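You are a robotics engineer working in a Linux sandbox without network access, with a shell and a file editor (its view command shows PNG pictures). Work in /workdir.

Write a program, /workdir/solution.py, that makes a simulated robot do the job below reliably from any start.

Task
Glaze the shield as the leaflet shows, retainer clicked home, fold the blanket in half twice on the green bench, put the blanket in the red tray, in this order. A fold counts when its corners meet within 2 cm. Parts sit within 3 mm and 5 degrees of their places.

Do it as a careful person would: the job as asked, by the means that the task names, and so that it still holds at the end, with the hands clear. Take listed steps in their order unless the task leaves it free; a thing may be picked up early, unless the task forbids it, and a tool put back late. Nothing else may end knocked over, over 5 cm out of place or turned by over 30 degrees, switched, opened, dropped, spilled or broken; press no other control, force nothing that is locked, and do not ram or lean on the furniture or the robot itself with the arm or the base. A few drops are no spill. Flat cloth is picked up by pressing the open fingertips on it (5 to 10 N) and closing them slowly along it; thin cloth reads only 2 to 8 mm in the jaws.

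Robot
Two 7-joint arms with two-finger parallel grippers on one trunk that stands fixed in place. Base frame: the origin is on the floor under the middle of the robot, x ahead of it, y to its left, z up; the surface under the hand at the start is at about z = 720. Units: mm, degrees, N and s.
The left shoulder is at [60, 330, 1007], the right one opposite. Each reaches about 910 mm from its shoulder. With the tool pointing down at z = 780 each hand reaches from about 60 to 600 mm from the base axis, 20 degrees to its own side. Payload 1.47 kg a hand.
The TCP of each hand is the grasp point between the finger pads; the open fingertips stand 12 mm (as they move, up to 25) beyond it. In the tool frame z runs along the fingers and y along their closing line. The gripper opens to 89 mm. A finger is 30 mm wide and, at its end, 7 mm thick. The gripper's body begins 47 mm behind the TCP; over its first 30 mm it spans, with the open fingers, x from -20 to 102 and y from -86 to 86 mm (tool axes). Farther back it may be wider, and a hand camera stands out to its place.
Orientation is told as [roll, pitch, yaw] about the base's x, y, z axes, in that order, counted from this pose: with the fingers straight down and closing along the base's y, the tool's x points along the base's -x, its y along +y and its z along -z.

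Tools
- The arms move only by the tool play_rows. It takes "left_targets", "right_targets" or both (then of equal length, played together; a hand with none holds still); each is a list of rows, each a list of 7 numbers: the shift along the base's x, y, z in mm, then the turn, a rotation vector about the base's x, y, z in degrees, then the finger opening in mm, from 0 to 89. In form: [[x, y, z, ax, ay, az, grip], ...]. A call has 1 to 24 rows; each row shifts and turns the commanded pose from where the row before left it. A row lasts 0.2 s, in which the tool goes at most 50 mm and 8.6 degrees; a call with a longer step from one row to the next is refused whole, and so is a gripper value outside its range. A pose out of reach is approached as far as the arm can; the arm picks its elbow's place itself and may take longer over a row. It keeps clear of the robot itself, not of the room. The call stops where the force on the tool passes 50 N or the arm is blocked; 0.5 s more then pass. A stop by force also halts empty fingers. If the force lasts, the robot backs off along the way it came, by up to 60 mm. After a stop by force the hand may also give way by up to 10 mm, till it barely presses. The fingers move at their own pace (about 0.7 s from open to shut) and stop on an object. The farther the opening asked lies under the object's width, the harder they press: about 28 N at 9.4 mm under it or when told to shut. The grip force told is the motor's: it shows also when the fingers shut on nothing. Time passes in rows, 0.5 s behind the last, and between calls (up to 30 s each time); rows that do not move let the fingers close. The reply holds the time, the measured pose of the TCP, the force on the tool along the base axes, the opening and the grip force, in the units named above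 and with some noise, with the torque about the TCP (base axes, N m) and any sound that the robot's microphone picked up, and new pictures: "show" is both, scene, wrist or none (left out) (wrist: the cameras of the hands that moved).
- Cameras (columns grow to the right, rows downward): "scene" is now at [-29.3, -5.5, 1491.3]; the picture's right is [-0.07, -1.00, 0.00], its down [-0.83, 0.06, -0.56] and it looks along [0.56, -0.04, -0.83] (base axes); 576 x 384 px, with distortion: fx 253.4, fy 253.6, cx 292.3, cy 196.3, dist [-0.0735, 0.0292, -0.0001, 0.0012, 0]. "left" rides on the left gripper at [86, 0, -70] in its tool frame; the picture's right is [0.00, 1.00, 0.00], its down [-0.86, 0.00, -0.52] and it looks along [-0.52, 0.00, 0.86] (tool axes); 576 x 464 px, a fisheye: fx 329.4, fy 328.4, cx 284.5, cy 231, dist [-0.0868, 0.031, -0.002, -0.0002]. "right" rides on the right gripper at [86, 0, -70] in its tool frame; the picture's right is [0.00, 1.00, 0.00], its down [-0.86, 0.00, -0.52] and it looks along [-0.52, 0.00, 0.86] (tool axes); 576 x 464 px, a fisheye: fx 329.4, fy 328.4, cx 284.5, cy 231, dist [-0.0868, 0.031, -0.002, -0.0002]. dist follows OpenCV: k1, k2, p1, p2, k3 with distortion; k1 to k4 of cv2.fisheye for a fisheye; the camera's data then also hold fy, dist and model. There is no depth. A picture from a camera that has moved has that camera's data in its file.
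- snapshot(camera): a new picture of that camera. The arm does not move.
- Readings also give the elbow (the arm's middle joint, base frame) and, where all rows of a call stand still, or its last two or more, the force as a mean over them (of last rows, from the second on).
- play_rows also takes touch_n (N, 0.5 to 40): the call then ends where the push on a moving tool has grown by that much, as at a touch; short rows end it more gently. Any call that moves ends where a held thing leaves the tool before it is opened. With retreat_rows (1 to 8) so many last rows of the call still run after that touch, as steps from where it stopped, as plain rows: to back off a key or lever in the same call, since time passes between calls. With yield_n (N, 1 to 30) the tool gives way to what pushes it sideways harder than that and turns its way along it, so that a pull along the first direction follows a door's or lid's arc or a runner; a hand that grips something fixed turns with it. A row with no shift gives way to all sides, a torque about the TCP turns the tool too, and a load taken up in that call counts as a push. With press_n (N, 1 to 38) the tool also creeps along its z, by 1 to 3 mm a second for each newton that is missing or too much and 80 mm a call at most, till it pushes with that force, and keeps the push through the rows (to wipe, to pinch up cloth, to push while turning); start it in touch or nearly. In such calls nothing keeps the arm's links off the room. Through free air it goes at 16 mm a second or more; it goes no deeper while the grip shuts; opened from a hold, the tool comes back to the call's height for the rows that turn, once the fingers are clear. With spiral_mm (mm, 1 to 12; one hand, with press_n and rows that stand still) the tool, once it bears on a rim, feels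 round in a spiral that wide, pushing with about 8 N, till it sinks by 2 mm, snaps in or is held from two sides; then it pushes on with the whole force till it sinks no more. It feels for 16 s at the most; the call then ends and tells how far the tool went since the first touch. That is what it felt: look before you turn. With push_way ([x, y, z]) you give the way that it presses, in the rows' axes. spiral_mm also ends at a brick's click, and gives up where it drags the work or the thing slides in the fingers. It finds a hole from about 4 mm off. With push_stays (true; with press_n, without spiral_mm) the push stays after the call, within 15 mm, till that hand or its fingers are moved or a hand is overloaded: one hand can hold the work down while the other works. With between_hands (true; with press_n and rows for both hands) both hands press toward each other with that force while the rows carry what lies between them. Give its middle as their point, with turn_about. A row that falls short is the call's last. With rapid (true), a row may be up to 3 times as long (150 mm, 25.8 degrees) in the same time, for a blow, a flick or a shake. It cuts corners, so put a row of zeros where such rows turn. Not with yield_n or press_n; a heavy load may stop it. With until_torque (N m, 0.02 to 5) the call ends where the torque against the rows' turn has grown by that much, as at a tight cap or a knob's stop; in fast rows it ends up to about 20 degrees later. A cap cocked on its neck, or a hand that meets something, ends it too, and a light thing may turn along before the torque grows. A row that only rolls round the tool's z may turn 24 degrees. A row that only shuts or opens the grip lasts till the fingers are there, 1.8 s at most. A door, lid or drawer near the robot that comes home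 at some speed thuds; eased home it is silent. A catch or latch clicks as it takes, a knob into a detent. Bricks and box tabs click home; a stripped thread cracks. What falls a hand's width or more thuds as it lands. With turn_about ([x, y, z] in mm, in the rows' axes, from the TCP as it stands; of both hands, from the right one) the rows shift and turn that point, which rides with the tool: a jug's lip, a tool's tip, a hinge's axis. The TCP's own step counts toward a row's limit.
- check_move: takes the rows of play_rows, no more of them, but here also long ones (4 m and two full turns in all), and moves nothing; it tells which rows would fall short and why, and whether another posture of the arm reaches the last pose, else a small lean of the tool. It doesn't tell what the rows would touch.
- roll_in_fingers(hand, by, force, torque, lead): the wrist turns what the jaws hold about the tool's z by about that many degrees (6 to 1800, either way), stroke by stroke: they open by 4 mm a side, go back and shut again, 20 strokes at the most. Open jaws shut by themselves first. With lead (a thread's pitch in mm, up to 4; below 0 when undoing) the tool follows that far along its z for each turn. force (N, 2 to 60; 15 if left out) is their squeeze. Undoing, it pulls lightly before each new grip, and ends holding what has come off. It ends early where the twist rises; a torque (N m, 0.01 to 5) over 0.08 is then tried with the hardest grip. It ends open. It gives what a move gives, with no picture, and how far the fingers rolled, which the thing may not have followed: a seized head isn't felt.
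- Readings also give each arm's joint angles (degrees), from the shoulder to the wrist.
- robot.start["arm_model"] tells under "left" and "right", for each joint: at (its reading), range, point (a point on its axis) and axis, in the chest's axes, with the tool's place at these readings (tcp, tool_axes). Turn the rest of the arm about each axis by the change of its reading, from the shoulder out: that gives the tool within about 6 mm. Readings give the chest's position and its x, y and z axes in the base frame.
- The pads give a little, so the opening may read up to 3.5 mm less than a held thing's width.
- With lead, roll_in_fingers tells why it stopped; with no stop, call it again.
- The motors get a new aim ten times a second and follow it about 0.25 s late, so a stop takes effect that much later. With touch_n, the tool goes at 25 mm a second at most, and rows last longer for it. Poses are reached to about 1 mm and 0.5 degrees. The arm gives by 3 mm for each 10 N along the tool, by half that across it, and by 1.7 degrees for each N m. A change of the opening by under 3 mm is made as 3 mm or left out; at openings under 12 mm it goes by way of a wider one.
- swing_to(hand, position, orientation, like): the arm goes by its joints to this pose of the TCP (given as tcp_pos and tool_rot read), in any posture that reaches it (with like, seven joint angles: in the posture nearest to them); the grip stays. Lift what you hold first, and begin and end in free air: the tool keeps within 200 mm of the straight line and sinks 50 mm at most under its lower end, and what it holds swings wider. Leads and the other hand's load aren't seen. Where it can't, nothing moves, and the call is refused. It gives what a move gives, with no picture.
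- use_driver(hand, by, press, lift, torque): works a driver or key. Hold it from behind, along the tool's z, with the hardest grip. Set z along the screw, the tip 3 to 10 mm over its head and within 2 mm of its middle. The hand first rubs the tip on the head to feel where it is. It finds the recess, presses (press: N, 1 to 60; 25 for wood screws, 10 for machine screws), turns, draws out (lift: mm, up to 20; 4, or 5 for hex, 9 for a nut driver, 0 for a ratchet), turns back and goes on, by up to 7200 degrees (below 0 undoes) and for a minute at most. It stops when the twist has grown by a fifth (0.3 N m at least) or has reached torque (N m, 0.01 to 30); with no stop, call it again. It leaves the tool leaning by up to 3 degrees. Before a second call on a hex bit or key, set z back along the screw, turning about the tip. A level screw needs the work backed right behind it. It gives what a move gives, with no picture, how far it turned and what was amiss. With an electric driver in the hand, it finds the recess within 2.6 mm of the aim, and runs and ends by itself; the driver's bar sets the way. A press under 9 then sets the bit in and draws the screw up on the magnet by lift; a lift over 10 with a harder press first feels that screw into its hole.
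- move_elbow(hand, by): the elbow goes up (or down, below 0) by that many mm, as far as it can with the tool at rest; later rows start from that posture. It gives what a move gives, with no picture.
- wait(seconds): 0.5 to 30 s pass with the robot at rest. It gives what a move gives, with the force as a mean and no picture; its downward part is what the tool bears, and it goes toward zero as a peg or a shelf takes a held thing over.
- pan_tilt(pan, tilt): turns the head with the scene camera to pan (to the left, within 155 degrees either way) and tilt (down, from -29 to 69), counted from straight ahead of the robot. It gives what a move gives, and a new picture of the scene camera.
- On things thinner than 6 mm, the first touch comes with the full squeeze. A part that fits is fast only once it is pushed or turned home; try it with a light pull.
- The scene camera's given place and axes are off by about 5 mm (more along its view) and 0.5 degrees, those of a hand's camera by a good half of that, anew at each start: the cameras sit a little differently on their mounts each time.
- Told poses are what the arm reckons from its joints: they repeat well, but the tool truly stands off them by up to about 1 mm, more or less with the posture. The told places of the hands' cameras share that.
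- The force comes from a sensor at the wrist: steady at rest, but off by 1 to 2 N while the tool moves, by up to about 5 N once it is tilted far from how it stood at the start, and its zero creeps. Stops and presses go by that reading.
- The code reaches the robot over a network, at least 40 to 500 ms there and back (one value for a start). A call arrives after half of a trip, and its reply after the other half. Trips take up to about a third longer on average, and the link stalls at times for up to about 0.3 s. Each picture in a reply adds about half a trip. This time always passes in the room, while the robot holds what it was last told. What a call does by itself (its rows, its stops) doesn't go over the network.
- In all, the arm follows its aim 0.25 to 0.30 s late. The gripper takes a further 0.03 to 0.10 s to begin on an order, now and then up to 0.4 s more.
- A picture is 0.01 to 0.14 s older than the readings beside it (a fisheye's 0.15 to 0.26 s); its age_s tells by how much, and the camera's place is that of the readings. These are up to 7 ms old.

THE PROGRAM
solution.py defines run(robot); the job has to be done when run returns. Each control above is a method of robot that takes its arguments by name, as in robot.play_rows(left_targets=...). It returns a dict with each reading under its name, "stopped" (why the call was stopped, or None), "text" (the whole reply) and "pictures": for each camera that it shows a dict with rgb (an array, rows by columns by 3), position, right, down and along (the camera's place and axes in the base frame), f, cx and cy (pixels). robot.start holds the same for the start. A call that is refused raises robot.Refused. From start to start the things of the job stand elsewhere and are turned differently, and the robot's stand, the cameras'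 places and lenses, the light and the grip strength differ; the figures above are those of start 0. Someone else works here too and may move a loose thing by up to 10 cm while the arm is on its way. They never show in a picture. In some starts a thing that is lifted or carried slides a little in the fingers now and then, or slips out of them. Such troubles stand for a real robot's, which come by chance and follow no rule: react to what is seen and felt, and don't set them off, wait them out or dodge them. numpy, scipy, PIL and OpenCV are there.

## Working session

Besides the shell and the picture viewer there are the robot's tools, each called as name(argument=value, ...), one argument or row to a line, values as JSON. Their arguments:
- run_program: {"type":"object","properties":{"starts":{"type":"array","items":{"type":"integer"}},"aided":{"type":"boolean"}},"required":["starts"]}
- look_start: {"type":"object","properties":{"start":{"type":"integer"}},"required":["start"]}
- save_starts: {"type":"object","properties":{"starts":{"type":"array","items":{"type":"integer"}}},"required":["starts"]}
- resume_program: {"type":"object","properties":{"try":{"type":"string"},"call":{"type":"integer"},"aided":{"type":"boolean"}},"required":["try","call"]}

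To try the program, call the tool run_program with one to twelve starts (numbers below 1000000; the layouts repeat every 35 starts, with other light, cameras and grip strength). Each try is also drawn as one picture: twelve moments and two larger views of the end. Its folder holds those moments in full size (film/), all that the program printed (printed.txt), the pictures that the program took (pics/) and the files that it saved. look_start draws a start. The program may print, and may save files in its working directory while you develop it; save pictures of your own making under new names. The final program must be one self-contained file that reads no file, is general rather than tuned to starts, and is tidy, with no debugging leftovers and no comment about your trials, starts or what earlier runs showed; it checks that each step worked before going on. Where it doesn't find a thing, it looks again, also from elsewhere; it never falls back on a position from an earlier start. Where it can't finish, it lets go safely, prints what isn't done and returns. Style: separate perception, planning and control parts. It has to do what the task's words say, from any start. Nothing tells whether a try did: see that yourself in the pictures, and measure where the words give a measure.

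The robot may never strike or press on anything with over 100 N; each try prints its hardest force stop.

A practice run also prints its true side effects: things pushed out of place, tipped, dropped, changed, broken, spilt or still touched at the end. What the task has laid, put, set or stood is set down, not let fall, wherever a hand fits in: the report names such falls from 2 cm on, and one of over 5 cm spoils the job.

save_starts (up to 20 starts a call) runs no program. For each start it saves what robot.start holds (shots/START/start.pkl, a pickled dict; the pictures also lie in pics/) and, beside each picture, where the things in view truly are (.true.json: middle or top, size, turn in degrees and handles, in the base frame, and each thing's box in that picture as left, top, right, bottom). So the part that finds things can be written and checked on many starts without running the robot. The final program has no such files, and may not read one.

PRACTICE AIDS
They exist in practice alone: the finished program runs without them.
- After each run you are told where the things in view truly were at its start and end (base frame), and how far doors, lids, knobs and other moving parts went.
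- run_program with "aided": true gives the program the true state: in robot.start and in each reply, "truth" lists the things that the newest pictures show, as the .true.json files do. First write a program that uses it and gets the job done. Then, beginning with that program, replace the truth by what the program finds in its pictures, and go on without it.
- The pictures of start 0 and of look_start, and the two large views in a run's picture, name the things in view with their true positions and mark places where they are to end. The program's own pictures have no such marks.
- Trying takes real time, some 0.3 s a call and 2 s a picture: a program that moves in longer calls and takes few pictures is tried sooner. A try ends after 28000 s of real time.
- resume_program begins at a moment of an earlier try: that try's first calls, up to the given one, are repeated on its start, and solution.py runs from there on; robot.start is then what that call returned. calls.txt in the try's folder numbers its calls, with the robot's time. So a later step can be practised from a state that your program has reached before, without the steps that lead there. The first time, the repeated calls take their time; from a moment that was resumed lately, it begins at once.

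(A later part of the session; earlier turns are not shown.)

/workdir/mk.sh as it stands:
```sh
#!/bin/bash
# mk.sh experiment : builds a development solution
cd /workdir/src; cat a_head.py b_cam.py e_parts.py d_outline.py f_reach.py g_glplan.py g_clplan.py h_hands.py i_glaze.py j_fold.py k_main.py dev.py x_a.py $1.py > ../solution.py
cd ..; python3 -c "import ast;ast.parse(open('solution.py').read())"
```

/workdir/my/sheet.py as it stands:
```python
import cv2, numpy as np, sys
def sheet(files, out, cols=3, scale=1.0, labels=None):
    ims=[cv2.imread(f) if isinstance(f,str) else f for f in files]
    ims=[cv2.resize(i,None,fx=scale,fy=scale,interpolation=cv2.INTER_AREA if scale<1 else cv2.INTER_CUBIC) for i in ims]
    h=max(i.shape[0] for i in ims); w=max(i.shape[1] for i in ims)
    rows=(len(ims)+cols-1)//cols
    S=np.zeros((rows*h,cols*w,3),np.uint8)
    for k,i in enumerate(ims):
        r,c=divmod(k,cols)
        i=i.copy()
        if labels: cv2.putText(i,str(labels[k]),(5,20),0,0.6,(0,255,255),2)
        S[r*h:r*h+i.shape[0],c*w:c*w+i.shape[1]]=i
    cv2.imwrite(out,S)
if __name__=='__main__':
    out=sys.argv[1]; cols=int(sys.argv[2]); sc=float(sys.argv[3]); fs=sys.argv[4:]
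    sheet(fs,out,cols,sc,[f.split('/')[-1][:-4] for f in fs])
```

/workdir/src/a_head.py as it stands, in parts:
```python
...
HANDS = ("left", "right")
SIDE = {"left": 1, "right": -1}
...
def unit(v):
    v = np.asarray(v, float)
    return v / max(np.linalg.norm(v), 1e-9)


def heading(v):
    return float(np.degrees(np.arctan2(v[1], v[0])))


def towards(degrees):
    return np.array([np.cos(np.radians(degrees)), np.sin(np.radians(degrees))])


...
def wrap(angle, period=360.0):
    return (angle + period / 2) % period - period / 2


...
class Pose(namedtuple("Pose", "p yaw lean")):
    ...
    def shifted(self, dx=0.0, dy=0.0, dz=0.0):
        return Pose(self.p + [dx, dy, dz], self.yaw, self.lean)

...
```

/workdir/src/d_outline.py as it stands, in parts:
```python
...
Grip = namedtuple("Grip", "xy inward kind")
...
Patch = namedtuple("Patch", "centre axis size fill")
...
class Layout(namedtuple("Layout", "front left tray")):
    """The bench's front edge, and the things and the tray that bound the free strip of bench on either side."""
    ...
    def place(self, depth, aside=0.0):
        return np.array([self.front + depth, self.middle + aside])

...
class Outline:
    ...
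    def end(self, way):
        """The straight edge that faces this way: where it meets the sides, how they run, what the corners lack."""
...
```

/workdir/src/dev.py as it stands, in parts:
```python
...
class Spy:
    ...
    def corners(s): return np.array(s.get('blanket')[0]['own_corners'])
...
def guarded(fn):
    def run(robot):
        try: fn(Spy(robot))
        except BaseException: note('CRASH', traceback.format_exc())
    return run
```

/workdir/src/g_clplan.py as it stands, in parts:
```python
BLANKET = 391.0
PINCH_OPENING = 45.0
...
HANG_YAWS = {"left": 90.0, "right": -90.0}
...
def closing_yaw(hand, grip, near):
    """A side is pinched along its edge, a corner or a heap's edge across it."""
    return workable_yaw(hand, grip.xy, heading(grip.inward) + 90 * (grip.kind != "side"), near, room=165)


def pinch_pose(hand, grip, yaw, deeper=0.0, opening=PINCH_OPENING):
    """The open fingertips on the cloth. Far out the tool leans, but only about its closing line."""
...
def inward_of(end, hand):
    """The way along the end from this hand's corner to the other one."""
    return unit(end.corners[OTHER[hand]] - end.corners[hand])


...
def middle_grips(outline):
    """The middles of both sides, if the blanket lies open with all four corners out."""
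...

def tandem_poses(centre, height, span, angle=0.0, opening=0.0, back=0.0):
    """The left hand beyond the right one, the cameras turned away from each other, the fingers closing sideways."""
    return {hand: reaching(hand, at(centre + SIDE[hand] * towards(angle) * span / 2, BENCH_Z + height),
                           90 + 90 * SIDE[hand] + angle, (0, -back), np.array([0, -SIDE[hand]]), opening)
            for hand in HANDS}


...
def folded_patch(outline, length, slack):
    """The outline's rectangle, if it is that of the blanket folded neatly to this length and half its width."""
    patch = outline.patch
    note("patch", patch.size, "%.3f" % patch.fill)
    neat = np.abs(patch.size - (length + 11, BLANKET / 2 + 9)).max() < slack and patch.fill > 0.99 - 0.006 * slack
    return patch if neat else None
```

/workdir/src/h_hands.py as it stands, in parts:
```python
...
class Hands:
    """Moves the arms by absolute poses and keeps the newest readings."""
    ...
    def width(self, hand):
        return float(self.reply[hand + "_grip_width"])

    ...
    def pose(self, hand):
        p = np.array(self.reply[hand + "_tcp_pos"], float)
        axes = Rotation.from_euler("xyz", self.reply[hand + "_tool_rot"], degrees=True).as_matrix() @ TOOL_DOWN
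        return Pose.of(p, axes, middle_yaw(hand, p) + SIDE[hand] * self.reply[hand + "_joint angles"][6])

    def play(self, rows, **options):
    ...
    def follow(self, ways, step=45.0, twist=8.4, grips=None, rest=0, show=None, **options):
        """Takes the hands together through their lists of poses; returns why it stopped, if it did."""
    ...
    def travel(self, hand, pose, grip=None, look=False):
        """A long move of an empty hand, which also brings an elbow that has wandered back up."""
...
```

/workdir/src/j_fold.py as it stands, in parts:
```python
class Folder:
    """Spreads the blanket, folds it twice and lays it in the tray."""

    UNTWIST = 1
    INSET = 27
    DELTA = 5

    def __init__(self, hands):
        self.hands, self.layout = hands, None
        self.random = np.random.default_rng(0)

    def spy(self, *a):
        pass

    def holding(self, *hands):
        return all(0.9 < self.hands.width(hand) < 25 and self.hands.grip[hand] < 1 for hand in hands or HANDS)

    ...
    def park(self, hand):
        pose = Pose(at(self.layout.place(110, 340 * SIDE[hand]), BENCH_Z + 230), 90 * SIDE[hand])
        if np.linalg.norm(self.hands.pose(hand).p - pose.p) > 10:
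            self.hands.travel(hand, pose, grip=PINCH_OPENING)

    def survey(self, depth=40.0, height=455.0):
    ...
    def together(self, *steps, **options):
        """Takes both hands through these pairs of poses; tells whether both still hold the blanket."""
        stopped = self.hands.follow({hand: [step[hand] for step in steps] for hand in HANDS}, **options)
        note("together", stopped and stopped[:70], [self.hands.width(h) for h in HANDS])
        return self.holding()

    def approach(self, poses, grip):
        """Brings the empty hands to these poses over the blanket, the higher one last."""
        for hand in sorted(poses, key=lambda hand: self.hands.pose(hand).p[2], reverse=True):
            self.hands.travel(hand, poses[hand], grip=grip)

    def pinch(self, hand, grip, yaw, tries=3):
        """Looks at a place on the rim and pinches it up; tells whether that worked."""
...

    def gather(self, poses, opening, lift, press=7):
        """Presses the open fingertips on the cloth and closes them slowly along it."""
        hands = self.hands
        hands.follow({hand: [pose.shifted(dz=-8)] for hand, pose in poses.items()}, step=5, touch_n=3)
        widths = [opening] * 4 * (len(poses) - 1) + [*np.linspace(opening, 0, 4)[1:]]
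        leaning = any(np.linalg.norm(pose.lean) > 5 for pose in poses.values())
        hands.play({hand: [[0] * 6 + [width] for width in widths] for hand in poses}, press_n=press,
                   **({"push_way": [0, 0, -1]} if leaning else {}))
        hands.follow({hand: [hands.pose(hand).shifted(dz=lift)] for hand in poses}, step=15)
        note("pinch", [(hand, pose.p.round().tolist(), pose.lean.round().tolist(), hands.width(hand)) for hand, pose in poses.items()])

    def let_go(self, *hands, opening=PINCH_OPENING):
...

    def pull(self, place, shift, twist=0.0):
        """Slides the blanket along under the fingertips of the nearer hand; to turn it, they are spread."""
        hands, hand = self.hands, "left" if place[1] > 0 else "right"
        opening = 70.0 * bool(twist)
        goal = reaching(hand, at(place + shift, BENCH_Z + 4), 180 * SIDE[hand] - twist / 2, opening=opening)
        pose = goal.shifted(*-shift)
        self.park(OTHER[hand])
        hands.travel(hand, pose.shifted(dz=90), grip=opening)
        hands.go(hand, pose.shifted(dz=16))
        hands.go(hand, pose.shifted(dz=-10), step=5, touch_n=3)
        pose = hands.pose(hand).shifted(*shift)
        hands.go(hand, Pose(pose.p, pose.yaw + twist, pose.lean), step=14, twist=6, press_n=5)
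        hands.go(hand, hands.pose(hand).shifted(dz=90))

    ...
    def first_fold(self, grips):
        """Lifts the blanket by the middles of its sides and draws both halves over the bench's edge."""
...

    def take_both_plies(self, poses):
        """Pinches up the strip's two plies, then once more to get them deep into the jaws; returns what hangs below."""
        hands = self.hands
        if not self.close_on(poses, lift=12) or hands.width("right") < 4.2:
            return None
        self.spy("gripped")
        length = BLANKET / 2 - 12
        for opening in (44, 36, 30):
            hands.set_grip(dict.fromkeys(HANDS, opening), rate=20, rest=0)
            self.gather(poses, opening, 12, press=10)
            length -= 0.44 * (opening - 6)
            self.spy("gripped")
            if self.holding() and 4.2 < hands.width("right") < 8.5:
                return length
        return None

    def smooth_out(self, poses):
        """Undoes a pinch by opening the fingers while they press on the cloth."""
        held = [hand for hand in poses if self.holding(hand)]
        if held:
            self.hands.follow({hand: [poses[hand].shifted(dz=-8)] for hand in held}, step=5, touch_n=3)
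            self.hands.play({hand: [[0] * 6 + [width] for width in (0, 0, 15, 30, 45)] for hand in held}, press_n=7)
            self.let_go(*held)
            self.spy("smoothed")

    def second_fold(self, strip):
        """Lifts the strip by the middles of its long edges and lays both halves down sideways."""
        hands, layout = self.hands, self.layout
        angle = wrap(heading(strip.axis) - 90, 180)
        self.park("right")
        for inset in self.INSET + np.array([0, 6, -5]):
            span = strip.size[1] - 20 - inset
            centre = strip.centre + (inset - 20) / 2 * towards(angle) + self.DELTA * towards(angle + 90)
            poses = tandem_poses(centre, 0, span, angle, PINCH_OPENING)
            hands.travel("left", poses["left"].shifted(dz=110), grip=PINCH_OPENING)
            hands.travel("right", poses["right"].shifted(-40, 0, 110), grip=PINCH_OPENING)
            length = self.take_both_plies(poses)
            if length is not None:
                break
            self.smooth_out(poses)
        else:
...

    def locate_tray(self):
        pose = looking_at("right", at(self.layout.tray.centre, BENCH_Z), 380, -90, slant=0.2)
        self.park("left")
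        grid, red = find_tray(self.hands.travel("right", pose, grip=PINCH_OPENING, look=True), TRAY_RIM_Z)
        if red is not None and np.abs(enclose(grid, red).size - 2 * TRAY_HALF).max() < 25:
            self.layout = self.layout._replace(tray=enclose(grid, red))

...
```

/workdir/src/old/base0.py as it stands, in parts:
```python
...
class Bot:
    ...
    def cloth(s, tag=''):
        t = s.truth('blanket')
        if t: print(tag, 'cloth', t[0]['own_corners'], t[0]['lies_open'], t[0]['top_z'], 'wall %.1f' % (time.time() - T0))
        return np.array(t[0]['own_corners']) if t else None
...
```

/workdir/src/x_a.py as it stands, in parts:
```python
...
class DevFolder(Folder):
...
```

```bash
cd /workdir; cat > my/f2.py <<'EOF'
import sys,glob,re
b=sys.argv[1]
for d in sorted(glob.glob('/workdir/runs/%s_start*'%b),key=lambda d:int(d.split('start')[-1])):
    k=d.split('start')[-1]
    if sys.argv[2:] and k not in sys.argv[2:]: continue
    on=False; prev=''
    for l in open(d+'/log.txt').read().split('\n'):
        if l.startswith('patch [4'): on=True; print('==',k,re.sub(r' t \S+ w \d+','',prev)[10:].replace(' ',''))
        elif l.startswith('ROUND'): on=False
        elif on and l.startswith('pinch'):
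            m=re.findall(r"\('(\w)\w+', \[(\S+), (\S+), \S+\], \[(\S+), (\S+)\], (\S+?)\)",l); print('   ',*['%s(%d,%d) lean %d w%s'%(a,float(x),float(y),float(ly),w) for a,x,y,lx,ly,w in m],end=' ')
        elif on and l.startswith('##'): print(l.split()[1],l.split()[3],re.search(r'\[\[.*?\]\]',l).group(0).replace(' ',''))
        prev=l
EOF
python3 my/f2.py 026
```

```text
== 35 call233[[316,163,722],[317,-235,721],[314,-233,722],[316,153,723]][398,3,386,10,396,388][405.2206.5]0.97
    l(496,-31) lean 0 w6.3 r(336,-32) lean 0 w7.8 gripped 240 [[317,152,722],[318,-215,721],[315,-213,722],[317,143,723]]
    l(496,-31) lean 0 w4.1 r(336,-32) lean 0 w4.8 gripped 244 [[313,134,722],[316,-195,721],[313,-193,722],[313,124,723]]
lifted 245 [[404,161,749],[410,152,749],[408,151,755],[407,165,758]]
placed 247 [[407,-8,726],[415,-12,721],[411,-26,721],[411,-15,727]]
survey 251 [[406,0,726],[415,-4,721],[410,-17,721],[410,-7,727]]
== 36 call221[[358,-225,724],[363,-226,722],[354,166,721],[353,158,734]][5,392,8,383,391,384][407.4206.]0.96
    l(534,-28) lean 0 w4.0 r(375,-31) lean 0 w6.8 gripped 228 [[358,-210,724],[363,-211,722],[355,152,721],[354,144,735]]
    l(534,-28) lean 0 w4.0 r(375,-31) lean 0 w5.2 gripped 232 [[358,-193,724],[363,-194,722],[355,135,721],[355,127,735]]
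lifted 233 [[456,148,754],[462,155,749],[457,157,747],[457,172,758]]
placed 235 [[450,4,721],[456,16,721],[451,25,722],[456,20,743]]
survey 241 [[450,4,721],[455,16,721],[450,25,722],[456,15,743]]
== 37 call189[[362,264,724],[363,-131,722],[366,-133,721],[365,260,722]][395,3,393,5,397,391][405.205.1]0.97
    l(543,67) lean 0 w5.0 r(384,66) lean 0 w2.5 smoothed 199 [[358,259,724],[360,-119,722],[367,-129,721],[368,263,724]]
    l(543,67) lean 0 w5.8 r(390,66) lean 0 w2.5 smoothed 210 [[356,254,723],[358,-117,722],[365,-127,721],[372,264,725]]
    l(543,67) lean 0 w6.1 r(379,66) lean 0 w2.5 smoothed 220 [[360,253,722],[361,-120,721],[367,-129,721],[374,263,725]]
== 38 call214[[312,-131,721],[319,-133,721],[314,263,721],[317,257,742]][7,396,6,388,394,390][403.5205.5]0.97
    l(493,70) lean 0 w6.0 r(335,70) lean 0 w3.2 smoothed 224 [[312,-124,721],[318,-127,721],[308,259,721],[311,254,743]]
    l(493,70) lean 0 w7.2 r(341,70) lean 0 w4.8 gripped 230 [[310,-108,721],[317,-110,721],[314,250,721],[317,244,743]]
    l(493,70) lean 0 w4.0 r(341,70) lean 0 w4.0 gripped 234 [[311,-87,721],[317,-90,721],[315,234,721],[318,228,743]]
    l(493,70) lean 0 w4.0 r(341,70) lean 0 w4.8 gripped 238 [[315,-73,721],[321,-76,721],[315,219,721],[318,212,743]]
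lifted 239 [[406,261,755],[423,258,749],[405,263,752],[404,289,761]]
placed 241 [[406,57,721],[420,68,723],[407,77,723],[412,74,744]]
survey 246 [[407,62,721],[420,74,723],[408,83,723],[412,81,744]]
== 39 call211[[311,-132,723],[312,-132,721],[315,266,721],[317,258,741]][1,398,8,390,398,390][403.5205.5]0.96
    l(493,72) lean 0 w2.0 r(334,72) lean 0 w6.8 gripped 217 [[312,-111,723],[313,-111,721],[312,254,721],[314,246,742]]
    l(493,72) lean 0 w4.0 r(334,72) lean 0 w4.8 gripped 221 [[312,-91,723],[312,-92,721],[298,237,721],[301,228,742]]
lifted 222 [[399,263,762],[427,266,731],[411,262,733],[396,278,756]]
placed 224 [[385,54,721],[412,94,721],[387,93,721],[384,73,741]]
survey 229 [[385,62,721],[412,101,721],[388,101,721],[384,82,739]]
== 39 call385[[316,267,721],[320,256,739],[317,-127,730],[319,-126,727]][11,383,2,393,394,382][403.2204.9]0.97
    l(494,75) lean 0 w6.0 r(336,74) lean 0 w6.8 gripped 391 [[316,256,721],[320,245,739],[317,-106,730],[319,-106,727]]
    l(494,75) lean 0 w4.0 r(336,74) lean 0 w4.4 gripped 395 [[321,245,721],[323,232,739],[317,-88,730],[319,-87,727]]
lifted 396 [[427,261,733],[417,280,763],[406,246,757],[411,258,757]]
placed 398 [[420,103,721],[414,80,743],[401,64,721],[406,73,721]]
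survey 403 [[420,108,721],[415,86,744],[402,69,721],[406,78,721]]
== 40 call209[[307,-231,725],[309,-229,723],[311,168,724],[309,156,724]][2,397,12,387,399,385][405.1205.3]0.97
    l(480,-28) lean 0 w6.5 r(321,-28) lean 0 w6.8 gripped 216 [[306,-210,725],[308,-209,723],[308,155,724],[306,144,724]]
    l(480,-28) lean 0 w5.2 r(321,-28) lean 0 w4.8 gripped 220 [[306,-191,725],[308,-190,723],[307,137,723],[306,126,724]]
lifted 221 [[410,158,753],[413,159,751],[410,168,749],[410,178,759]]
placed 223 [[404,-20,721],[407,-12,721],[405,-4,726],[405,-10,728]]
survey 227 [[398,-20,721],[402,-11,721],[399,-4,726],[399,-11,728]]
== 42 call293[[360,166,723],[363,162,721],[363,-230,721],[359,-225,727]][5,392,6,391,396,387][403.9203.8]0.97
    l(537,-28) lean 0 w2.4 r(380,-29) lean 0 w2.4 smoothed 304 [[358,163,721],[364,165,721],[366,-223,721],[363,-217,727]]
    l(537,-28) lean 0 w2.8 r(386,-29) lean 0 w2.8 smoothed 314 [[367,162,721],[374,166,721],[357,-211,721],[354,-205,727]]
    l(537,-28) lean 0 w4.0 r(375,-29) lean 0 w4.8 gripped 320 [[357,146,721],[364,150,721],[364,-209,721],[361,-203,727]]
    l(537,-28) lean 0 w4.8 r(375,-29) lean 0 w6.4 gripped 324 [[357,130,721],[364,134,721],[364,-194,721],[361,-188,727]]
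lifted 325 [[455,159,755],[462,161,752],[462,157,750],[461,149,753]]
placed 327 [[455,-6,724],[458,-10,723],[458,-14,721],[456,-21,721]]
survey 331 [[454,1,724],[457,-2,723],[457,-6,721],[456,-13,721]]
== 43 call269[[413,-180,724],[417,-178,722],[415,214,721],[413,208,733]][4,392,6,388,394,386][403.6205.1]0.97
    l(594,18) lean 0 w3.9 r(436,18) lean 0 w7.0 gripped 275 [[412,-160,724],[417,-158,722],[419,203,721],[418,197,734]]
    l(594,18) lean 0 w5.1 r(436,18) lean 0 w6.6 gripped 279 [[412,-142,724],[417,-141,722],[416,185,721],[415,179,734]]
lifted 280 [[470,189,752],[475,190,754],[470,192,749],[470,216,754]]
placed 282 [[468,25,721],[474,32,721],[468,41,722],[470,40,737]]
survey 286 [[467,32,721],[473,38,721],[467,47,722],[469,46,737]]
== 44 call372[[410,-172,730],[424,214,721],[431,220,721],[414,-175,721]][386,9,395,5,392,389][406.7206.1]0.96
    l(599,20) lean 0 w4.1 r(440,25) lean 0 w6.7 gripped 378 [[414,-154,731],[424,201,721],[430,206,721],[418,-157,721]]
    l(599,20) lean 0 w4.1 r(440,25) lean 0 w4.1 gripped 382 [[417,-139,731],[429,188,721],[438,197,721],[421,-143,721]]
    l(599,20) lean 0 w4.1 r(440,25) lean 0 w4.1 gripped 386 [[418,-123,731],[427,172,721],[439,184,721],[424,-133,721]]
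    l(599,20) lean 0 w3.6 r(440,25) lean 0 w4.1 gripped 390 [[429,-120,732],[434,167,721],[447,180,721],[437,-131,721]]
smoothed 394 [[428,-140,731],[434,190,721],[447,203,721],[437,-150,721]]
    l(599,20) lean 0 w4.1 r(446,25) lean 0 w4.3 gripped 400 [[429,-121,731],[436,169,721],[449,182,721],[439,-134,721]]
    l(599,20) lean 0 w3.1 r(446,25) lean 0 w10.1 gripped 404 [[432,-108,733],[441,157,721],[455,170,721],[443,-122,721]]
    l(599,20) lean 0 w4.1 r(446,25) lean 0 w4.3 gripped 408 [[430,-94,732],[444,145,721],[460,160,721],[441,-110,721]]
lifted 409 [[477,177,778],[491,187,779],[503,190,759],[494,188,759]]
placed 411 [[477,-31,721],[491,-7,726],[502,8,725],[492,5,728]]
survey 416 [[479,-32,721],[492,-2,724],[503,12,722],[493,10,724]]
== 45 call222[[315,263,721],[313,256,723],[314,-135,724],[316,-133,723]][7,391,2,396,398,389][403.7205.3]0.96
    l(492,67) lean 0 w6.1 r(333,66) lean 0 w7.0 gripped 228 [[312,249,721],[310,242,723],[314,-115,724],[316,-113,723]]
    l(492,67) lean 0 w3.8 r(333,66) lean 0 w5.1 gripped 232 [[312,232,721],[310,225,723],[315,-98,724],[317,-96,723]]
lifted 233 [[410,263,747],[411,263,753],[411,251,752],[414,258,751]]
placed 235 [[407,93,724],[408,91,726],[406,76,721],[411,85,721]]
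survey 239 [[406,92,724],[407,90,726],[406,76,721],[410,85,721]]
```

```bash
cd /workdir; python3 my/sheet.py my/a.png 4 0.68 runs/026_start39/v/224_left.png runs/026_start39/v/224_right.png runs/026_start39/v/398_left.png runs/026_start39/v/398_right.png runs/026_start40/v/223_left.png runs/026_start40/v/223_right.png runs/026_start36/v/235_left.png runs/026_start36/v/235_right.png; grep -A4 -E "^#(191|192|193|194|195) " runs/026_start37/calls.log | cut -c1-200 | grep -v TEXT
```

```text
#191 play_rows {'rapid': True} t=413.4 w=1073(+3)
    r n=5 p[345.6, 65.3, 854.0] r[0.1, -0.2, 0.6] F[0.6, 0.0, -0.1] w45.4/0.1 q[  20   14   35  122  -11   46 -118]
#192 play_rows {} t=416.0 w=1076(+3)
    l n=4 p[542.8, 67.2, 758.9] r[0.2, -0.1, -179.6] F[-0.3, 0.3, 0.1] w44.3/0.1 q[ 22  32   7 109  -6  38  33]
    r n=4 p[383.9, 66.3, 759.6] r[0.0, 0.3, 0.6] F[0.2, 0.2, 0.2] w45.4/0.1 q[  23   30   28  118  -23   37 -114]
#193 play_rows {'touch_n': 3} t=417.5 w=1082(+6)
    l n=5 p[542.6, 67.0, 746.1] r[0.1, -0.1, -179.6] F[-0.3, 0.0, 1.1] w44.6/0.6 q[ 22  34   6 109  -6  37  33]
    r n=5 p[384.3, 66.9, 746.5] r[0.0, 0.3, 0.6] F[0.1, 0.0, 1.3] w45.4/0.1 q[  24   32   27  118  -24   36 -113]
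    STOP stopped in row 5 (right hand): the force on the tool changed by as much as was asked; the commanded pose now lies on the row's line, as far along as the tool got
    cloth [[363, 264, 724], [362, -130, 722], [365, -131, 721], [366, 260, 722]] 0.51 731.0
#194 play_rows {'press_n': 7} t=425.2 w=1130(+48)
    l n=7 p[544.4, 66.2, 747.1] r[0.1, 0.2, -179.4] F[0.2, 0.3, 6.2] w5.0/4.9 q[ 22  34   6 109  -6  37  33]
    r n=7 p[385.2, 66.9, 746.9] r[0.2, -0.3, 0.1] F[0.3, -1.4, 7.9] w2.5/28.3 q[  24   32   27  118  -24   35 -112]
    cloth [[366, 248, 724], [365, -111, 722], [372, -119, 721], [373, 249, 724]] 0.48 741.0
#195 play_rows {} t=426.0 w=1138(+8)
    l n=1 p[542.0, 66.8, 754.1] r[0.0, -0.1, -179.4] F[-0.3, 0.6, -0.1] w5.0/5.4 q[ 22  33   6 110  -6  38  33]
    r n=1 p[383.3, 65.4, 754.5] r[0.2, -0.2, 0.1] F[0.3, 0.0, -0.1] w2.5/28.4 q[  24   30   28  119  -24   36 -113]
    cloth [[363, 249, 724], [366, -113, 722], [373, -121, 721], [371, 251, 724]] 0.47 748.0
#196 play_rows {'touch_n': 3} t=427.3 w=1147(+10)
```

View /workdir/my/a.png

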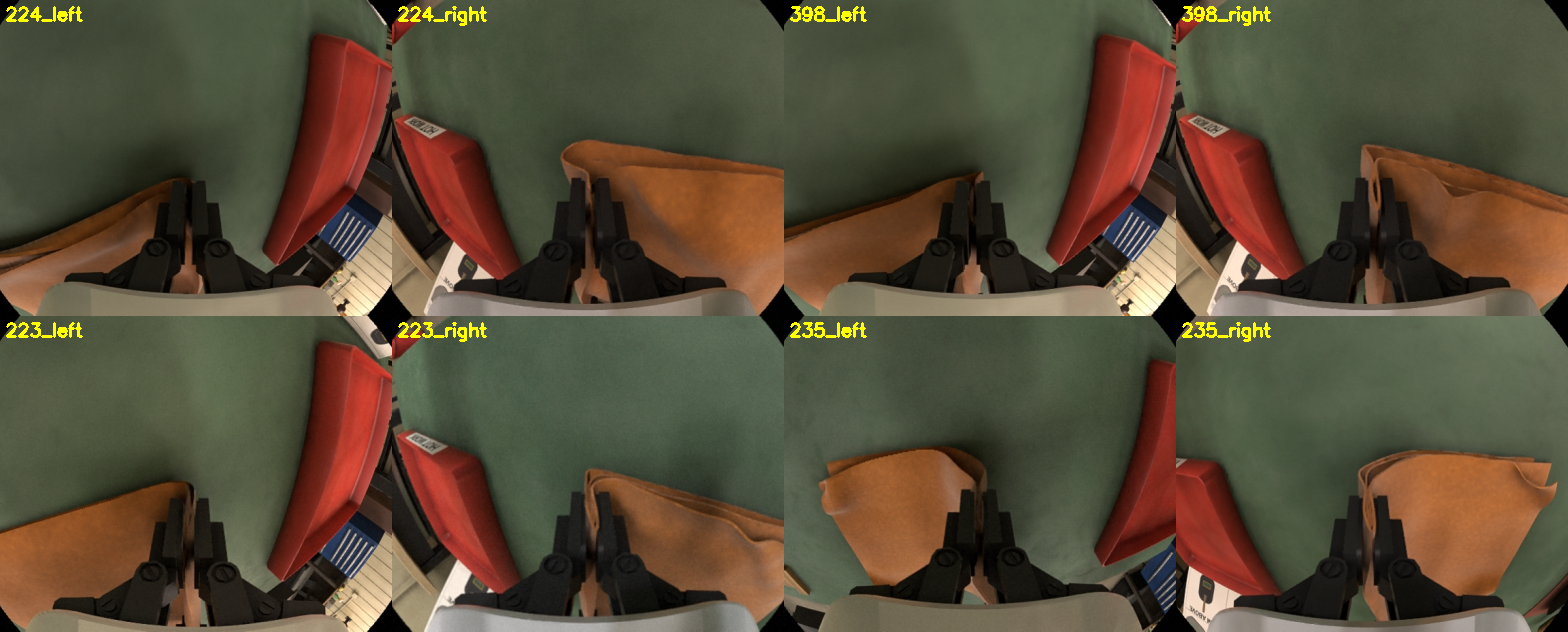

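```bash
cd /workdir; grep -A4 -E "^#(221|222|223|224|225) " runs/026_start40/calls.log | cut -c1-170 | grep -v TEXT; grep -n "back" src/x_1[0-3].py | head; ls src/old; sed -n 1,89p src/x_11.py | grep -n -i -E "open|45|56|70|80" | cut -c1-220
```

```text
#221 play_rows {} t=493.7 w=1316(+17)
    l n=10 p[582.3, 158.3, 941.3] r[0.3, -0.2, 179.9] F[-0.2, -0.4, -0.8] w5.2/5.2 q[  7  17  12 100  -4  64  20]
    r n=10 p[425.5, 159.3, 940.9] r[-0.2, -0.1, -0.1] F[0.4, 0.1, -0.7] w4.8/28.1 q[  33   32   27   82  -15   70 -118]
    cloth [[410, 158, 753], [413, 159, 751], [410, 168, 749], [410, 178, 759]] 0.05 948.0
#222 play_rows {} t=497.6 w=1341(+25)
    l n=16 p[584.0, -148.5, 754.3] r[29.9, 0.2, -179.8] F[-0.2, -0.1, 3.0] w5.2/4.9 q[16 57 29 83  3 28 27]
    r n=16 p[426.0, -147.3, 755.5] r[-30.0, -0.1, -0.1] F[1.5, -0.4, 7.2] w4.8/27.7 q[  24   25   14  124  -35   57 -116]
    cloth [[404, -21, 721], [408, -12, 721], [405, -4, 726], [405, -10, 728]] 0.22 761.0
#223 play_rows {'show': 'both'} t=498.4 w=1349(+8)
    l n=1 p[584.0, -148.0, 754.8] r[30.0, 0.1, -179.8] F[0.0, -0.4, 2.4] w5.2/4.4 q[16 57 29 83  3 28 27]
    r n=1 p[426.0, -147.5, 755.6] r[-30.0, -0.1, -0.1] F[1.6, -0.4, 7.1] w4.8/28.6 q[  24   25   14  124  -35   57 -116]
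    cloth [[404, -20, 721], [407, -12, 721], [405, -4, 726], [405, -10, 728]] 0.22 761.0
#224 play_rows {} t=500.8 w=1367(+17)
    l n=2 p[583.0, -148.0, 752.8] r[29.6, 0.2, -179.8] F[0.0, -0.3, 1.8] w19.5/0.1 q[16 57 29 83  3 28 28]
    r n=2 p[426.1, -147.1, 756.9] r[-29.9, -0.1, -0.1] F[0.3, 0.3, -0.5] w19.5/0.1 q[  24   24   14  124  -35   58 -116]
    cloth [[400, -20, 721], [403, -11, 721], [401, -4, 726], [401, -10, 728]] 0.23 766.0
#225 play_rows {} t=502.9 w=1373(+6)
    l n=3 p[582.8, -125.6, 870.7] r[29.6, 0.1, -179.7] F[0.0, -0.1, -0.3] w19.5/0.0 q[11 42 32 87  6 38 29]
    r n=3 p[424.0, -126.0, 865.3] r[-29.9, -0.1, -0.1] F[0.3, 0.2, -0.6] w19.5/0.1 q[  24   13   18  119  -27   72 -124]
    cloth [[398, -20, 721], [402, -11, 721], [399, -4, 726], [399, -11, 728]] 0.26 737.0
#226 play_rows {'rapid': True} t=505.2 w=1375(+2)
src/x_11.py:7:    back = -pose.axes[:, 2]
src/x_11.py:8:    H.go('left', pose.shifted(*(40 * back)), pose.shifted(*(8 * back)), grip=opening, step=30, rest=1)
src/x_11.py:9:    touched = H.go('left', pose.shifted(*(-deeper * back)), step=2.5, touch_n=3, rest=1)
src/x_11.py:10:    short = (H.pose('left').p - pose.p) @ back; tq = np.array(H.reply['left_ft_torque']) @ pose.axes
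src/x_11.py:12:    w1, f, dz = H.width('left'), H.force('left'), (H.pose('left').p - pose.p) @ back
src/x_11.py:60:        axis = patch.axis * np.sign(patch.axis[1]); back = -across(axis); s.park('left')
src/x_11.py:63:            ends = {hand: Grip(patch.centre + SIDE[hand] * axis * patch.size[0] / 2 + back * (along - patch.size[1] / 2), -SIDE[hand] * axis, False) for hand in HANDS}
base0.py
base1.py
c_ctl.py
d_outline.py
ex1.py
ex2.py
ex3.py
ex4.py
g_clplan.py
g_glplan.py
gl0.py
i_glaze.py
j_fold.py
6:def try_grip(H, pose, opening=60, press=8, rate=6, to=38, deeper=6):
8:    H.go('left', pose.shifted(*(40 * back)), pose.shifted(*(8 * back)), grip=opening, step=30, rest=1)
25:    part = stand = G.find_part(kind, None, False); held = G.pick(part, 0); spot = at(S + (-270, -210), 721.3); put(G, held, spot, 180)
26:    V = [dict(), dict(press=15), dict(press=4, opening=55), dict(press=0, opening=55), dict(press=25, to=44, rate=3, opening=56), dict(lean=15), dict(lean=15, press=15), dict(press=15, to=0, rate=100), dict(press=15, 
32:            y = workable_yaw('left', part.centre, part.yaw, 180)
33:            f = slide(H, Pose(part.centre + (0, 0, 25), y), Pose(spot + (15, 0, 0) if k % 10 != 2 else spot + (0, -30, 0), 180 if k % 10 != 2 else 200)); note('SLID', f); continue
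37:        if lean: pose = reaching('left', at(part.centre, G.rim_z - 24 + 2) + at(towards(pose.yaw) * 14, 0), pose.yaw, towards(pose.yaw) * lean, opening=50)
48:            off = R.uniform(18, 45) * (1 if stand.centre[1] < S[1] else -1); y = 180 + R.uniform(-12, 12)
54:        note('ROLLED', (shift, follow), np.degrees(np.arcsin(part.axes[2, :2])), try_grip(H, pose, opening=58, deeper=0))
57:    V = [(70, 16, 45, 7, 4), (70, 32, 45, 7, 0), (70, 16, 45, 7, 0), (70, 20, 70, 10, 3), (70, 10, 45, 14, 4), (70, 32, 45, 16, 0)]
62:            along, depth, opening, press, scoop = v = s.V[(START + k) % len(s.V)]
64:            yaw = pinch_yaw('right', ends['right'], -180)
67:            ok = s.close_on('right', reaching('right', at(grip.xy + depth * axis, BENCH_Z), yaw, scoop * axis, opening=opening), opening, press)
69:            hands.go('right', hands.pose('right').shifted(*(25 * axis), 45), rest=2, show='both'); c = r.corners(); up = np.sort(c[np.argsort(c[:, 1])[:2], 2])
73:        end = s.look_at('left', ends['left'].xy, 180).grip_near(ends['left'], 40) or ends['left']
83:    clear_retainer(robot, H); F = F2(H); F.LIMIT = 1700; F.CLOSING = START % 2; F.find_layout()
88:        F.stow(o, *[(18, 60, 7, 0), (14, 60, 10, 5), (30, 45, 7, 0)][START % 3]); F.look_at('right', F.layout.tray, -90, 250); F.spy('end')
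```

```bash
cd /workdir; grep layout runs/026_start37/log.txt | head -1; python3 - <<'EOF'
s=open('src/j_fold.py').read()
a=s.index('    def take_both_plies'); b=s.index('    def locate_tray')
s=s[:a]+'''    def take_both_plies(self, poses):
        """Pushes both plies of the strip up into a tall ridge and shuts on it; tells whether that worked."""
        hands = self.hands
        hands.follow({hand: [pose.shifted(dz=70), pose.shifted(dz=18)] for hand, pose in poses.items()}, step=35)
        self.gather(poses, self.RIDGE, 12, press=self.PRESS)
        self.spy("gripped")
        return self.holding() and hands.width("right") > 3.9

    def smooth_out(self, poses):
        """Undoes a pinch by opening the fingers while they press on the cloth."""
        held = [hand for hand in poses if self.holding(hand)]
        if held:
            self.hands.follow({hand: [poses[hand].shifted(dz=-8)] for hand in held}, step=5, touch_n=3)
            self.hands.play({hand: [[0] * 6 + [width] for width in (0, 0, 20, 40, self.RIDGE)] for hand in held}, press_n=7)
            self.let_go(*held, opening=self.RIDGE)
            self.spy("smoothed")

    def second_fold(self, strip):
        """Lifts the strip by the middles of its long edges and lays both halves down sideways."""
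        hands, layout = self.hands, self.layout
        angle = wrap(heading(strip.axis) - 90, 180)
        self.park("right")
        for inset in self.INSET + np.array([0, 6, -5]):
            span = strip.size[1] - self.FAR - inset
            centre = strip.centre + (inset - self.FAR) / 2 * towards(angle) + self.DELTA * towards(angle + 90)
            poses = tandem_poses(centre, 0, span, angle, self.RIDGE)
            hands.travel("left", poses["left"].shifted(dz=110), grip=self.RIDGE)
            hands.travel("right", poses["right"].shifted(-40, 0, 110), grip=self.RIDGE)
            if self.take_both_plies(poses):
                break
            self.smooth_out(poses)
        else:
            return False
        length = (BLANKET - self.RIDGE + 12) / 2
        depth = min(225, 572 - layout.front)
        start = min(190, 270 - layout.middle)
        if not self.together(tandem_poses(centre, 100, span, angle),
                             tandem_poses(layout.place(depth, start), length + 30, span), step=35):
            return False
        self.spy("lifted")
        way = ((start - 12, length + 3), (start - 80, length - 20), (start - 150, length - 65),
               (start - 235, 48), (start - 268, 24), (start - 270, 14))
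        if not self.together(*(tandem_poses(layout.place(depth, aside), height, span)
                               for aside, height in way), step=30):
            return False
        self.spy("placed")
        self.let_go(*HANDS, opening=20)
        return True

'''+s[b:]
s=s.replace('''        widths = [opening] * 4 * (len(poses) - 1) + [*np.linspace(opening, 0, 4)[1:]]
''','''        widths = [opening] * 4 * (len(poses) - 1) + [w for w in (72, 64, 55, 44, 30, 15, 0) if shut <= w < opening - 4]
''').replace("def gather(self, poses, opening, lift, press=7):","def gather(self, poses, opening, lift, press=7, shut=0):")
s=s.replace('''    def pull(self''','''    def curl_down(self, end):
        """Bends the tips of an end's corners downward by half a pinch."""
        grips = {hand: Grip(end.corners[hand], unit(end.sides[hand] + inward_of(end, hand)), "corner") for hand in HANDS}
        poses = {hand: pinch_pose(hand, grip, closing_yaw(hand, grip, HANG_YAWS[hand]), 3) for hand, grip in grips.items()}
        self.approach({hand: pose.shifted(dz=90) for hand, pose in poses.items()}, PINCH_OPENING)
        self.hands.follow({hand: [pose.shifted(dz=16)] for hand, pose in poses.items()}, step=25)
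        self.gather(poses, PINCH_OPENING, 90, shut=30)
        self.spy("curled")

    def pull(self''')
s=s.replace("    DELTA = 5\n","    DELTA = 7\n    RIDGE = 70\n    PRESS = 8\n    FAR = 22\n")
open('src/j_fold.py','w').write(s)
s=open('src/g_clplan.py').read()
s=s.replace("def tandem_poses(centre, height, span, angle=0.0, opening=0.0, back=0.0):","def tandem_poses(centre, height, span, angle=0.0, opening=0.0):").replace("angle, (0, -back), np.array([0, -SIDE[hand]]), opening)","angle, way=np.array([0, -SIDE[hand]]), opening=opening)")
open('src/g_clplan.py','w').write(s)
EOF
cat > src/x_21.py <<'EOF'

def experiment(robot):
    H = Hands(robot); F = DevFolder(H); F.layout = Layout(333.0, 294.0, Patch(np.array([610.0, -310.0]), np.array([1.0, 0]), np.array([270., 270.]), 1))
    o = F.survey(); F.curl_down(o.end(180)); o = F.survey(); g = middle_grips(o)
    F.first_fold(g); o = F.survey(30, 380); folded_patch(o, BLANKET, 7)
    F.second_fold(o.patch); folded_patch(F.survey(60, 380), BLANKET / 2, 7)
run = guarded(experiment)
EOF
./mk.sh x_21
```

```text
layout Layout(front=np.float64(333.2774893662897), left=np.float64(300.66388044522773), tray=Patch(centre=array([ 608.8, -312.4]), axis=array([-1.,  0.]), size=array([267., 264.]), fill=np.float64(0.8520177564068978)))
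```

resume_program(
  try="026_start37",
  call=175,
  aided=true,
)

```text
start 37: the program ran to its end; ended at 461 s after 37 calls; force stops 0; side effects: none; picture: runs/027_start37/film.png
truly, at the start (base frame, mm): cover lens middle [441.0, 328.0, 733.0], turned -1.0 degrees; cover lens middle [437.0, 484.0, 733.0], turned -4.0 degrees; filter lens middle [444.0, 402.0, 733.0], turned 4.0 degrees; lens retainer middle [491.0, 211.0, 726.0], turned 3.0 degrees; blanket middle [612.0, -17.0, 739.0], its own corners [[651.0, 52.0, 721.0], [747.0, -47.0, 721.0], [519.0, -110.0, 721.0], [543.0, 121.0, 722.0]], 33% lying open; green bench top [695.0, 80.0, 720.0], turned -90.0 degrees; blanket tray top [610.0, -310.0, 724.0], turned -90.0 degrees; red tray middle [610.0, -310.0, 737.0], turned -90.0 degrees
truly, at the end (base frame, mm): cover lens middle [604.0, 410.0, 739.0], turned -89.0 degrees; filter lens middle [605.0, 410.0, 736.0], turned -89.0 degrees; lens retainer middle [605.0, 410.0, 747.0], turned -88.0 degrees; blanket middle [552.0, 55.0, 724.0], its own corners [[464.0, 143.0, 729.0], [455.0, 139.0, 721.0], [456.0, 154.0, 721.0], [462.0, 145.0, 728.0]], 27% lying open; green bench top [695.0, 80.0, 720.0], turned -90.0 degrees; blanket tray top [610.0, -310.0, 724.0], turned -90.0 degrees; red tray middle [610.0, -310.0, 737.0], turned -90.0 degrees; leaflet middle [868.0, -282.0, 853.0], turned -92.0 degrees
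```

```bash
cd /workdir; cat runs/027_start37/log.txt | cut -c1-220
```

```text
## survey call 1 t 378.40 w 934 [[340, 256, 721], [349, -133, 721], [739, -128, 726], [728, 259, 739]] [389, 390, 387, 388, 553, 545] [404.6 402.5] 0.97
pinch [('left', [362.0, 230.0, 743.0], [0.0, 0.0], 30.2), ('right', [368.0, -116.0, 743.0], [0.0, 0.0], 29.9)]
## curled call 7 t 388.40 w 954 [[342, 253, 721], [346, -134, 723], [736, -125, 726], [724, 259, 738]] [387, 390, 384, 382, 546, 545]
## survey call 9 t 392.10 w 960 [[342, 253, 721], [346, -134, 723], [736, -125, 726], [724, 259, 738]] [387, 390, 384, 382, 546, 545] [405.1 404.7] 0.97
square [402.6 397.6 397.1 398.1] [11.   6.6  4.2  4.1]
pinch [('left', [530.0, 245.0, 743.0], [0.0, 0.0], 2.9), ('right', [537.0, -123.0, 743.0], [0.0, 0.0], 2.5)]
together None [2.9, 2.5]
together stopped in row 4 (left hand): the force on the tool changed by as much [2.9, 2.5]
stretched 377.03
together None [2.9, 2.5]
## placed call 19 t 420.50 w 1075 [[367, 258, 725], [362, -130, 725], [366, -133, 721], [364, 258, 723]] [388, 5, 391, 3, 391, 388] [538. 244. 730.] [ 537. -125.  729.]
## survey call 23 t 427.00 w 1092 [[367, 258, 725], [362, -130, 724], [366, -133, 721], [364, 258, 723]] [388, 5, 391, 3, 391, 388] [406.5 205.5] 0.97
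patch [406.5 205.5] 0.966
pinch [('left', [539.0, 66.0, 739.0], [0.0, 0.0], 10.8), ('right', [382.0, 66.0, 739.0], [0.0, 0.0], 11.2)]
## gripped call 29 t 442.10 w 1155 [[369, 231, 724], [350, -99, 725], [353, -103, 721], [367, 232, 723]] [330, 5, 335, 2, 334, 331]
together None [10.8, 11.5]
## lifted call 30 t 444.90 w 1172 [[462, 260, 756], [455, 245, 745], [456, 250, 738], [460, 249, 752]] [16, 5, 4, 11, 11, 6] [637. 249. 917.] [479. 251. 917.]
together None [10.8, 11.2]
## placed call 32 t 449.80 w 1201 [[464, 143, 728], [455, 139, 721], [456, 154, 721], [461, 145, 728]] [9, 15, 10, 3, 13, 8] [635. -20. 734.] [480. -20. 734.]
## survey call 37 t 460.40 w 1223 [[464, 143, 729], [455, 139, 721], [456, 154, 721], [462, 145, 728]] [9, 15, 10, 2, 13, 9] [213. 207.] 0.95
patch [213. 207.] 0.951
```

```bash
cd /workdir; for a in "42 196 232" "46 270 298" "46 311 345"; do set -- $a; echo "=== $a"; grep layout runs/026_start$1/log.txt | head -1 | cut -c1-90; awk -v a=$2 -v b=$3 '/^## /{c=$4} c>=a && c<=b' runs/026_start$1/log.txt | grep -v "^together None" | sed 's/ t [0-9.]* w [0-9]*//' | cut -c1-190; done
```

```text
=== 42 196 232
layout Layout(front=np.float64(329.7183333554541), left=np.float64(201.16723825971647), tr
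## survey call 196 [[651, 160, 728], [372, 159, 722], [370, -229, 721], [659, -225, 731]] [279, 388, 289, 385, 479, 479] [405.3 349.6] 0.96
square [398.1 390.  340.2 344.6] [11.9  4.9 11.   3.7]
pinch [('left', [420.0, 150.0, 743.0], [0.0, 0.0], 2.4), ('right', [418.0, -214.0, 743.0], [0.0, 0.0], 2.4)]
together stopped in row 3 (left hand): the force on the tool changed by as much [2.4, 2.4]
stretched 367.58
## survey call 211 [[625, 175, 724], [329, 155, 622], [328, -225, 623], [632, -218, 726]] [296, 380, 304, 393, 498, 480] [397.8 304.5] 0.97
## swept call 215 [[625, 175, 724], [329, 155, 622], [328, -225, 623], [632, -219, 723]] [296, 380, 304, 394, 498, 481]
## survey call 222 [[715, 176, 724], [323, 152, 722], [334, -228, 721], [725, -217, 723]] [392, 380, 391, 393, 555, 545] [403.8 396.7] 0.97
## swept call 226 [[689, 195, 724], [313, 180, 690], [316, -205, 696], [700, -195, 724]] [376, 385, 384, 390, 546, 538]
## survey call 232 [[689, 195, 724], [313, 180, 690], [316, -205, 696], [700, -195, 724]] [376, 385, 384, 390, 546, 538] [404.8 385.7] 0.94
square [393.6 391.7 369.7 381. ] [6.6 6.3 0.9 2.6]
pinch [('left', [374.0, 171.0, 743.0], [0.0, 0.0], 2.4), ('right', [370.0, -190.0, 743.0], [0.0, 0.0], 2.4)]
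together stopped in row 5 (left hand): the force on the tool changed by as much [2.4, 2.4]
stretched 370.18
=== 46 270 298
layout Layout(front=np.float64(379.9004809649825), left=np.float64(198.85114513186943), tr
## survey call 277 [[376, 161, 625], [669, 158, 721], [680, -228, 721], [388, -204, 636]] [293, 386, 292, 365, 493, 458] [397.5 315. ] 0.95
## swept call 281 [[371, 172, 629], [680, 169, 721], [679, -222, 721], [390, -196, 636]] [309, 391, 290, 368, 500, 466]
## survey call 288 [[383, 166, 723], [773, 170, 721], [777, -221, 721], [395, -192, 721]] [390, 391, 383, 358, 552, 523] [402.  397.5] 0.96
## swept call 292 [[364, 139, 695], [742, 143, 721], [747, -245, 721], [369, -237, 720]] [378, 388, 378, 376, 542, 532]
## survey call 298 [[365, 139, 695], [742, 143, 721], [747, -245, 721], [369, -237, 720]] [377, 388, 378, 376, 541, 532] [398.6 389.4] 0.95
square [396.2 394.  371.5 384.1] [ 3.  17.3  8.7  6.5]
pinch [('left', [427.0, 123.0, 743.0], [0.0, 0.0], 2.3), ('right', [417.0, -240.0, 743.0], [0.0, 0.0], 2.9)]
together stopped in row 4 (left hand): the force on the tool changed by as much [2.3, 2.9]
stretched 372.66
=== 46 311 345
layout Layout(front=np.float64(379.9004809649825), left=np.float64(198.85114513186943), tr
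## survey call 311 [[690, 162, 724], [465, 173, 727], [447, -216, 721], [701, -210, 732]] [225, 389, 254, 372, 449, 449] [404.  319.6] 0.97
square [398.4 395.2 311.6 313.9] [7.8 6.6 2.3 1.1]
pinch [('left', [513.0, 157.0, 743.0], [0.0, 0.0], 2.3), ('right', [497.0, -208.0, 743.0], [0.0, 0.0], 2.3)]
together stopped in row 4 (right hand): the force on the tool changed by as muc [2.3, 2.3]
stretched 370.98
## survey call 324 [[679, 164, 721], [379, 154, 626], [386, -229, 623], [667, -214, 721]] [300, 383, 281, 378, 490, 467] [399.  305.1] 0.97
## swept call 328 [[678, 139, 721], [376, 103, 627], [385, -281, 656], [695, -238, 721]] [304, 384, 312, 377, 512, 466]
## survey call 335 [[790, 134, 721], [400, 125, 733], [392, -254, 721], [774, -243, 721]] [390, 379, 382, 377, 555, 524] [402.6 399.5] 0.96
## swept call 339 [[790, 134, 721], [400, 126, 732], [392, -254, 721], [774, -243, 721]] [390, 380, 382, 377, 555, 525]
## survey call 345 [[790, 134, 721], [400, 126, 732], [392, -254, 721], [774, -243, 721]] [390, 380, 382, 377, 555, 525] [403.5 399. ] 0.96
square [387.1 397.7 391.8 397.8] [ 5.8  2.4  5.8 27.6]
pinch [('left', [452.0, 114.0, 743.0], [0.0, 0.0], 2.3), ('right', [445.0, -242.0, 743.0], [0.0, 0.0], 2.3)]
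together stopped in row 5 (right hand): the force on the tool changed by as muc [2.3, 2.3]
stretched 369.48
```

```bash
cd /workdir; cat my/osheet.py | head -30; ls runs/026_start46/o | tr '\n' ' '; ls runs/026_start42/o | tr '\n' ' '
```

```text
import sys,glob,cv2,numpy as np
sys.path.insert(0,'/workdir/my'); from sheet import sheet
run=sys.argv[1]; sc=float(sys.argv[2]); cols=int(sys.argv[3]); fs=[]; lb=[]
for s in sys.argv[4:]:
    s,_,sl=s.partition('@'); f=sorted(glob.glob('/workdir/runs/%s_start%s/o/*.png'%(run,s)))
    f=eval('f[%s]'%sl) if sl else f[1:]
    fs+=f; lb+=['%s:%s'%(s,x.split('/')[-1][:-4]) for x in f]
ims=[cv2.imread(f) for f in fs]; ims=[cv2.resize(i,(int(480*sc),int(i.shape[0]*480*sc/i.shape[1])),interpolation=cv2.INTER_AREA) for i in ims]
sheet(ims,'/workdir/my/a.png',cols,1.0,lb)
139.png 158.png 176.png 187.png 202.png 214.png 224.png 225.png 244.png 262.png 277.png 288.png 298.png 311.png 324.png 335.png 345.png 358.png 372.png 383.png 393.png 406.png 419.png 430.png 440.png 085.png 103.png 127.png 139.png 148.png 161.png 173.png 183.png 196.png 211.png 222.png 232.png 245.png 258.png 269.png 279.png 293.png 331.png 343.png 354.png 
```

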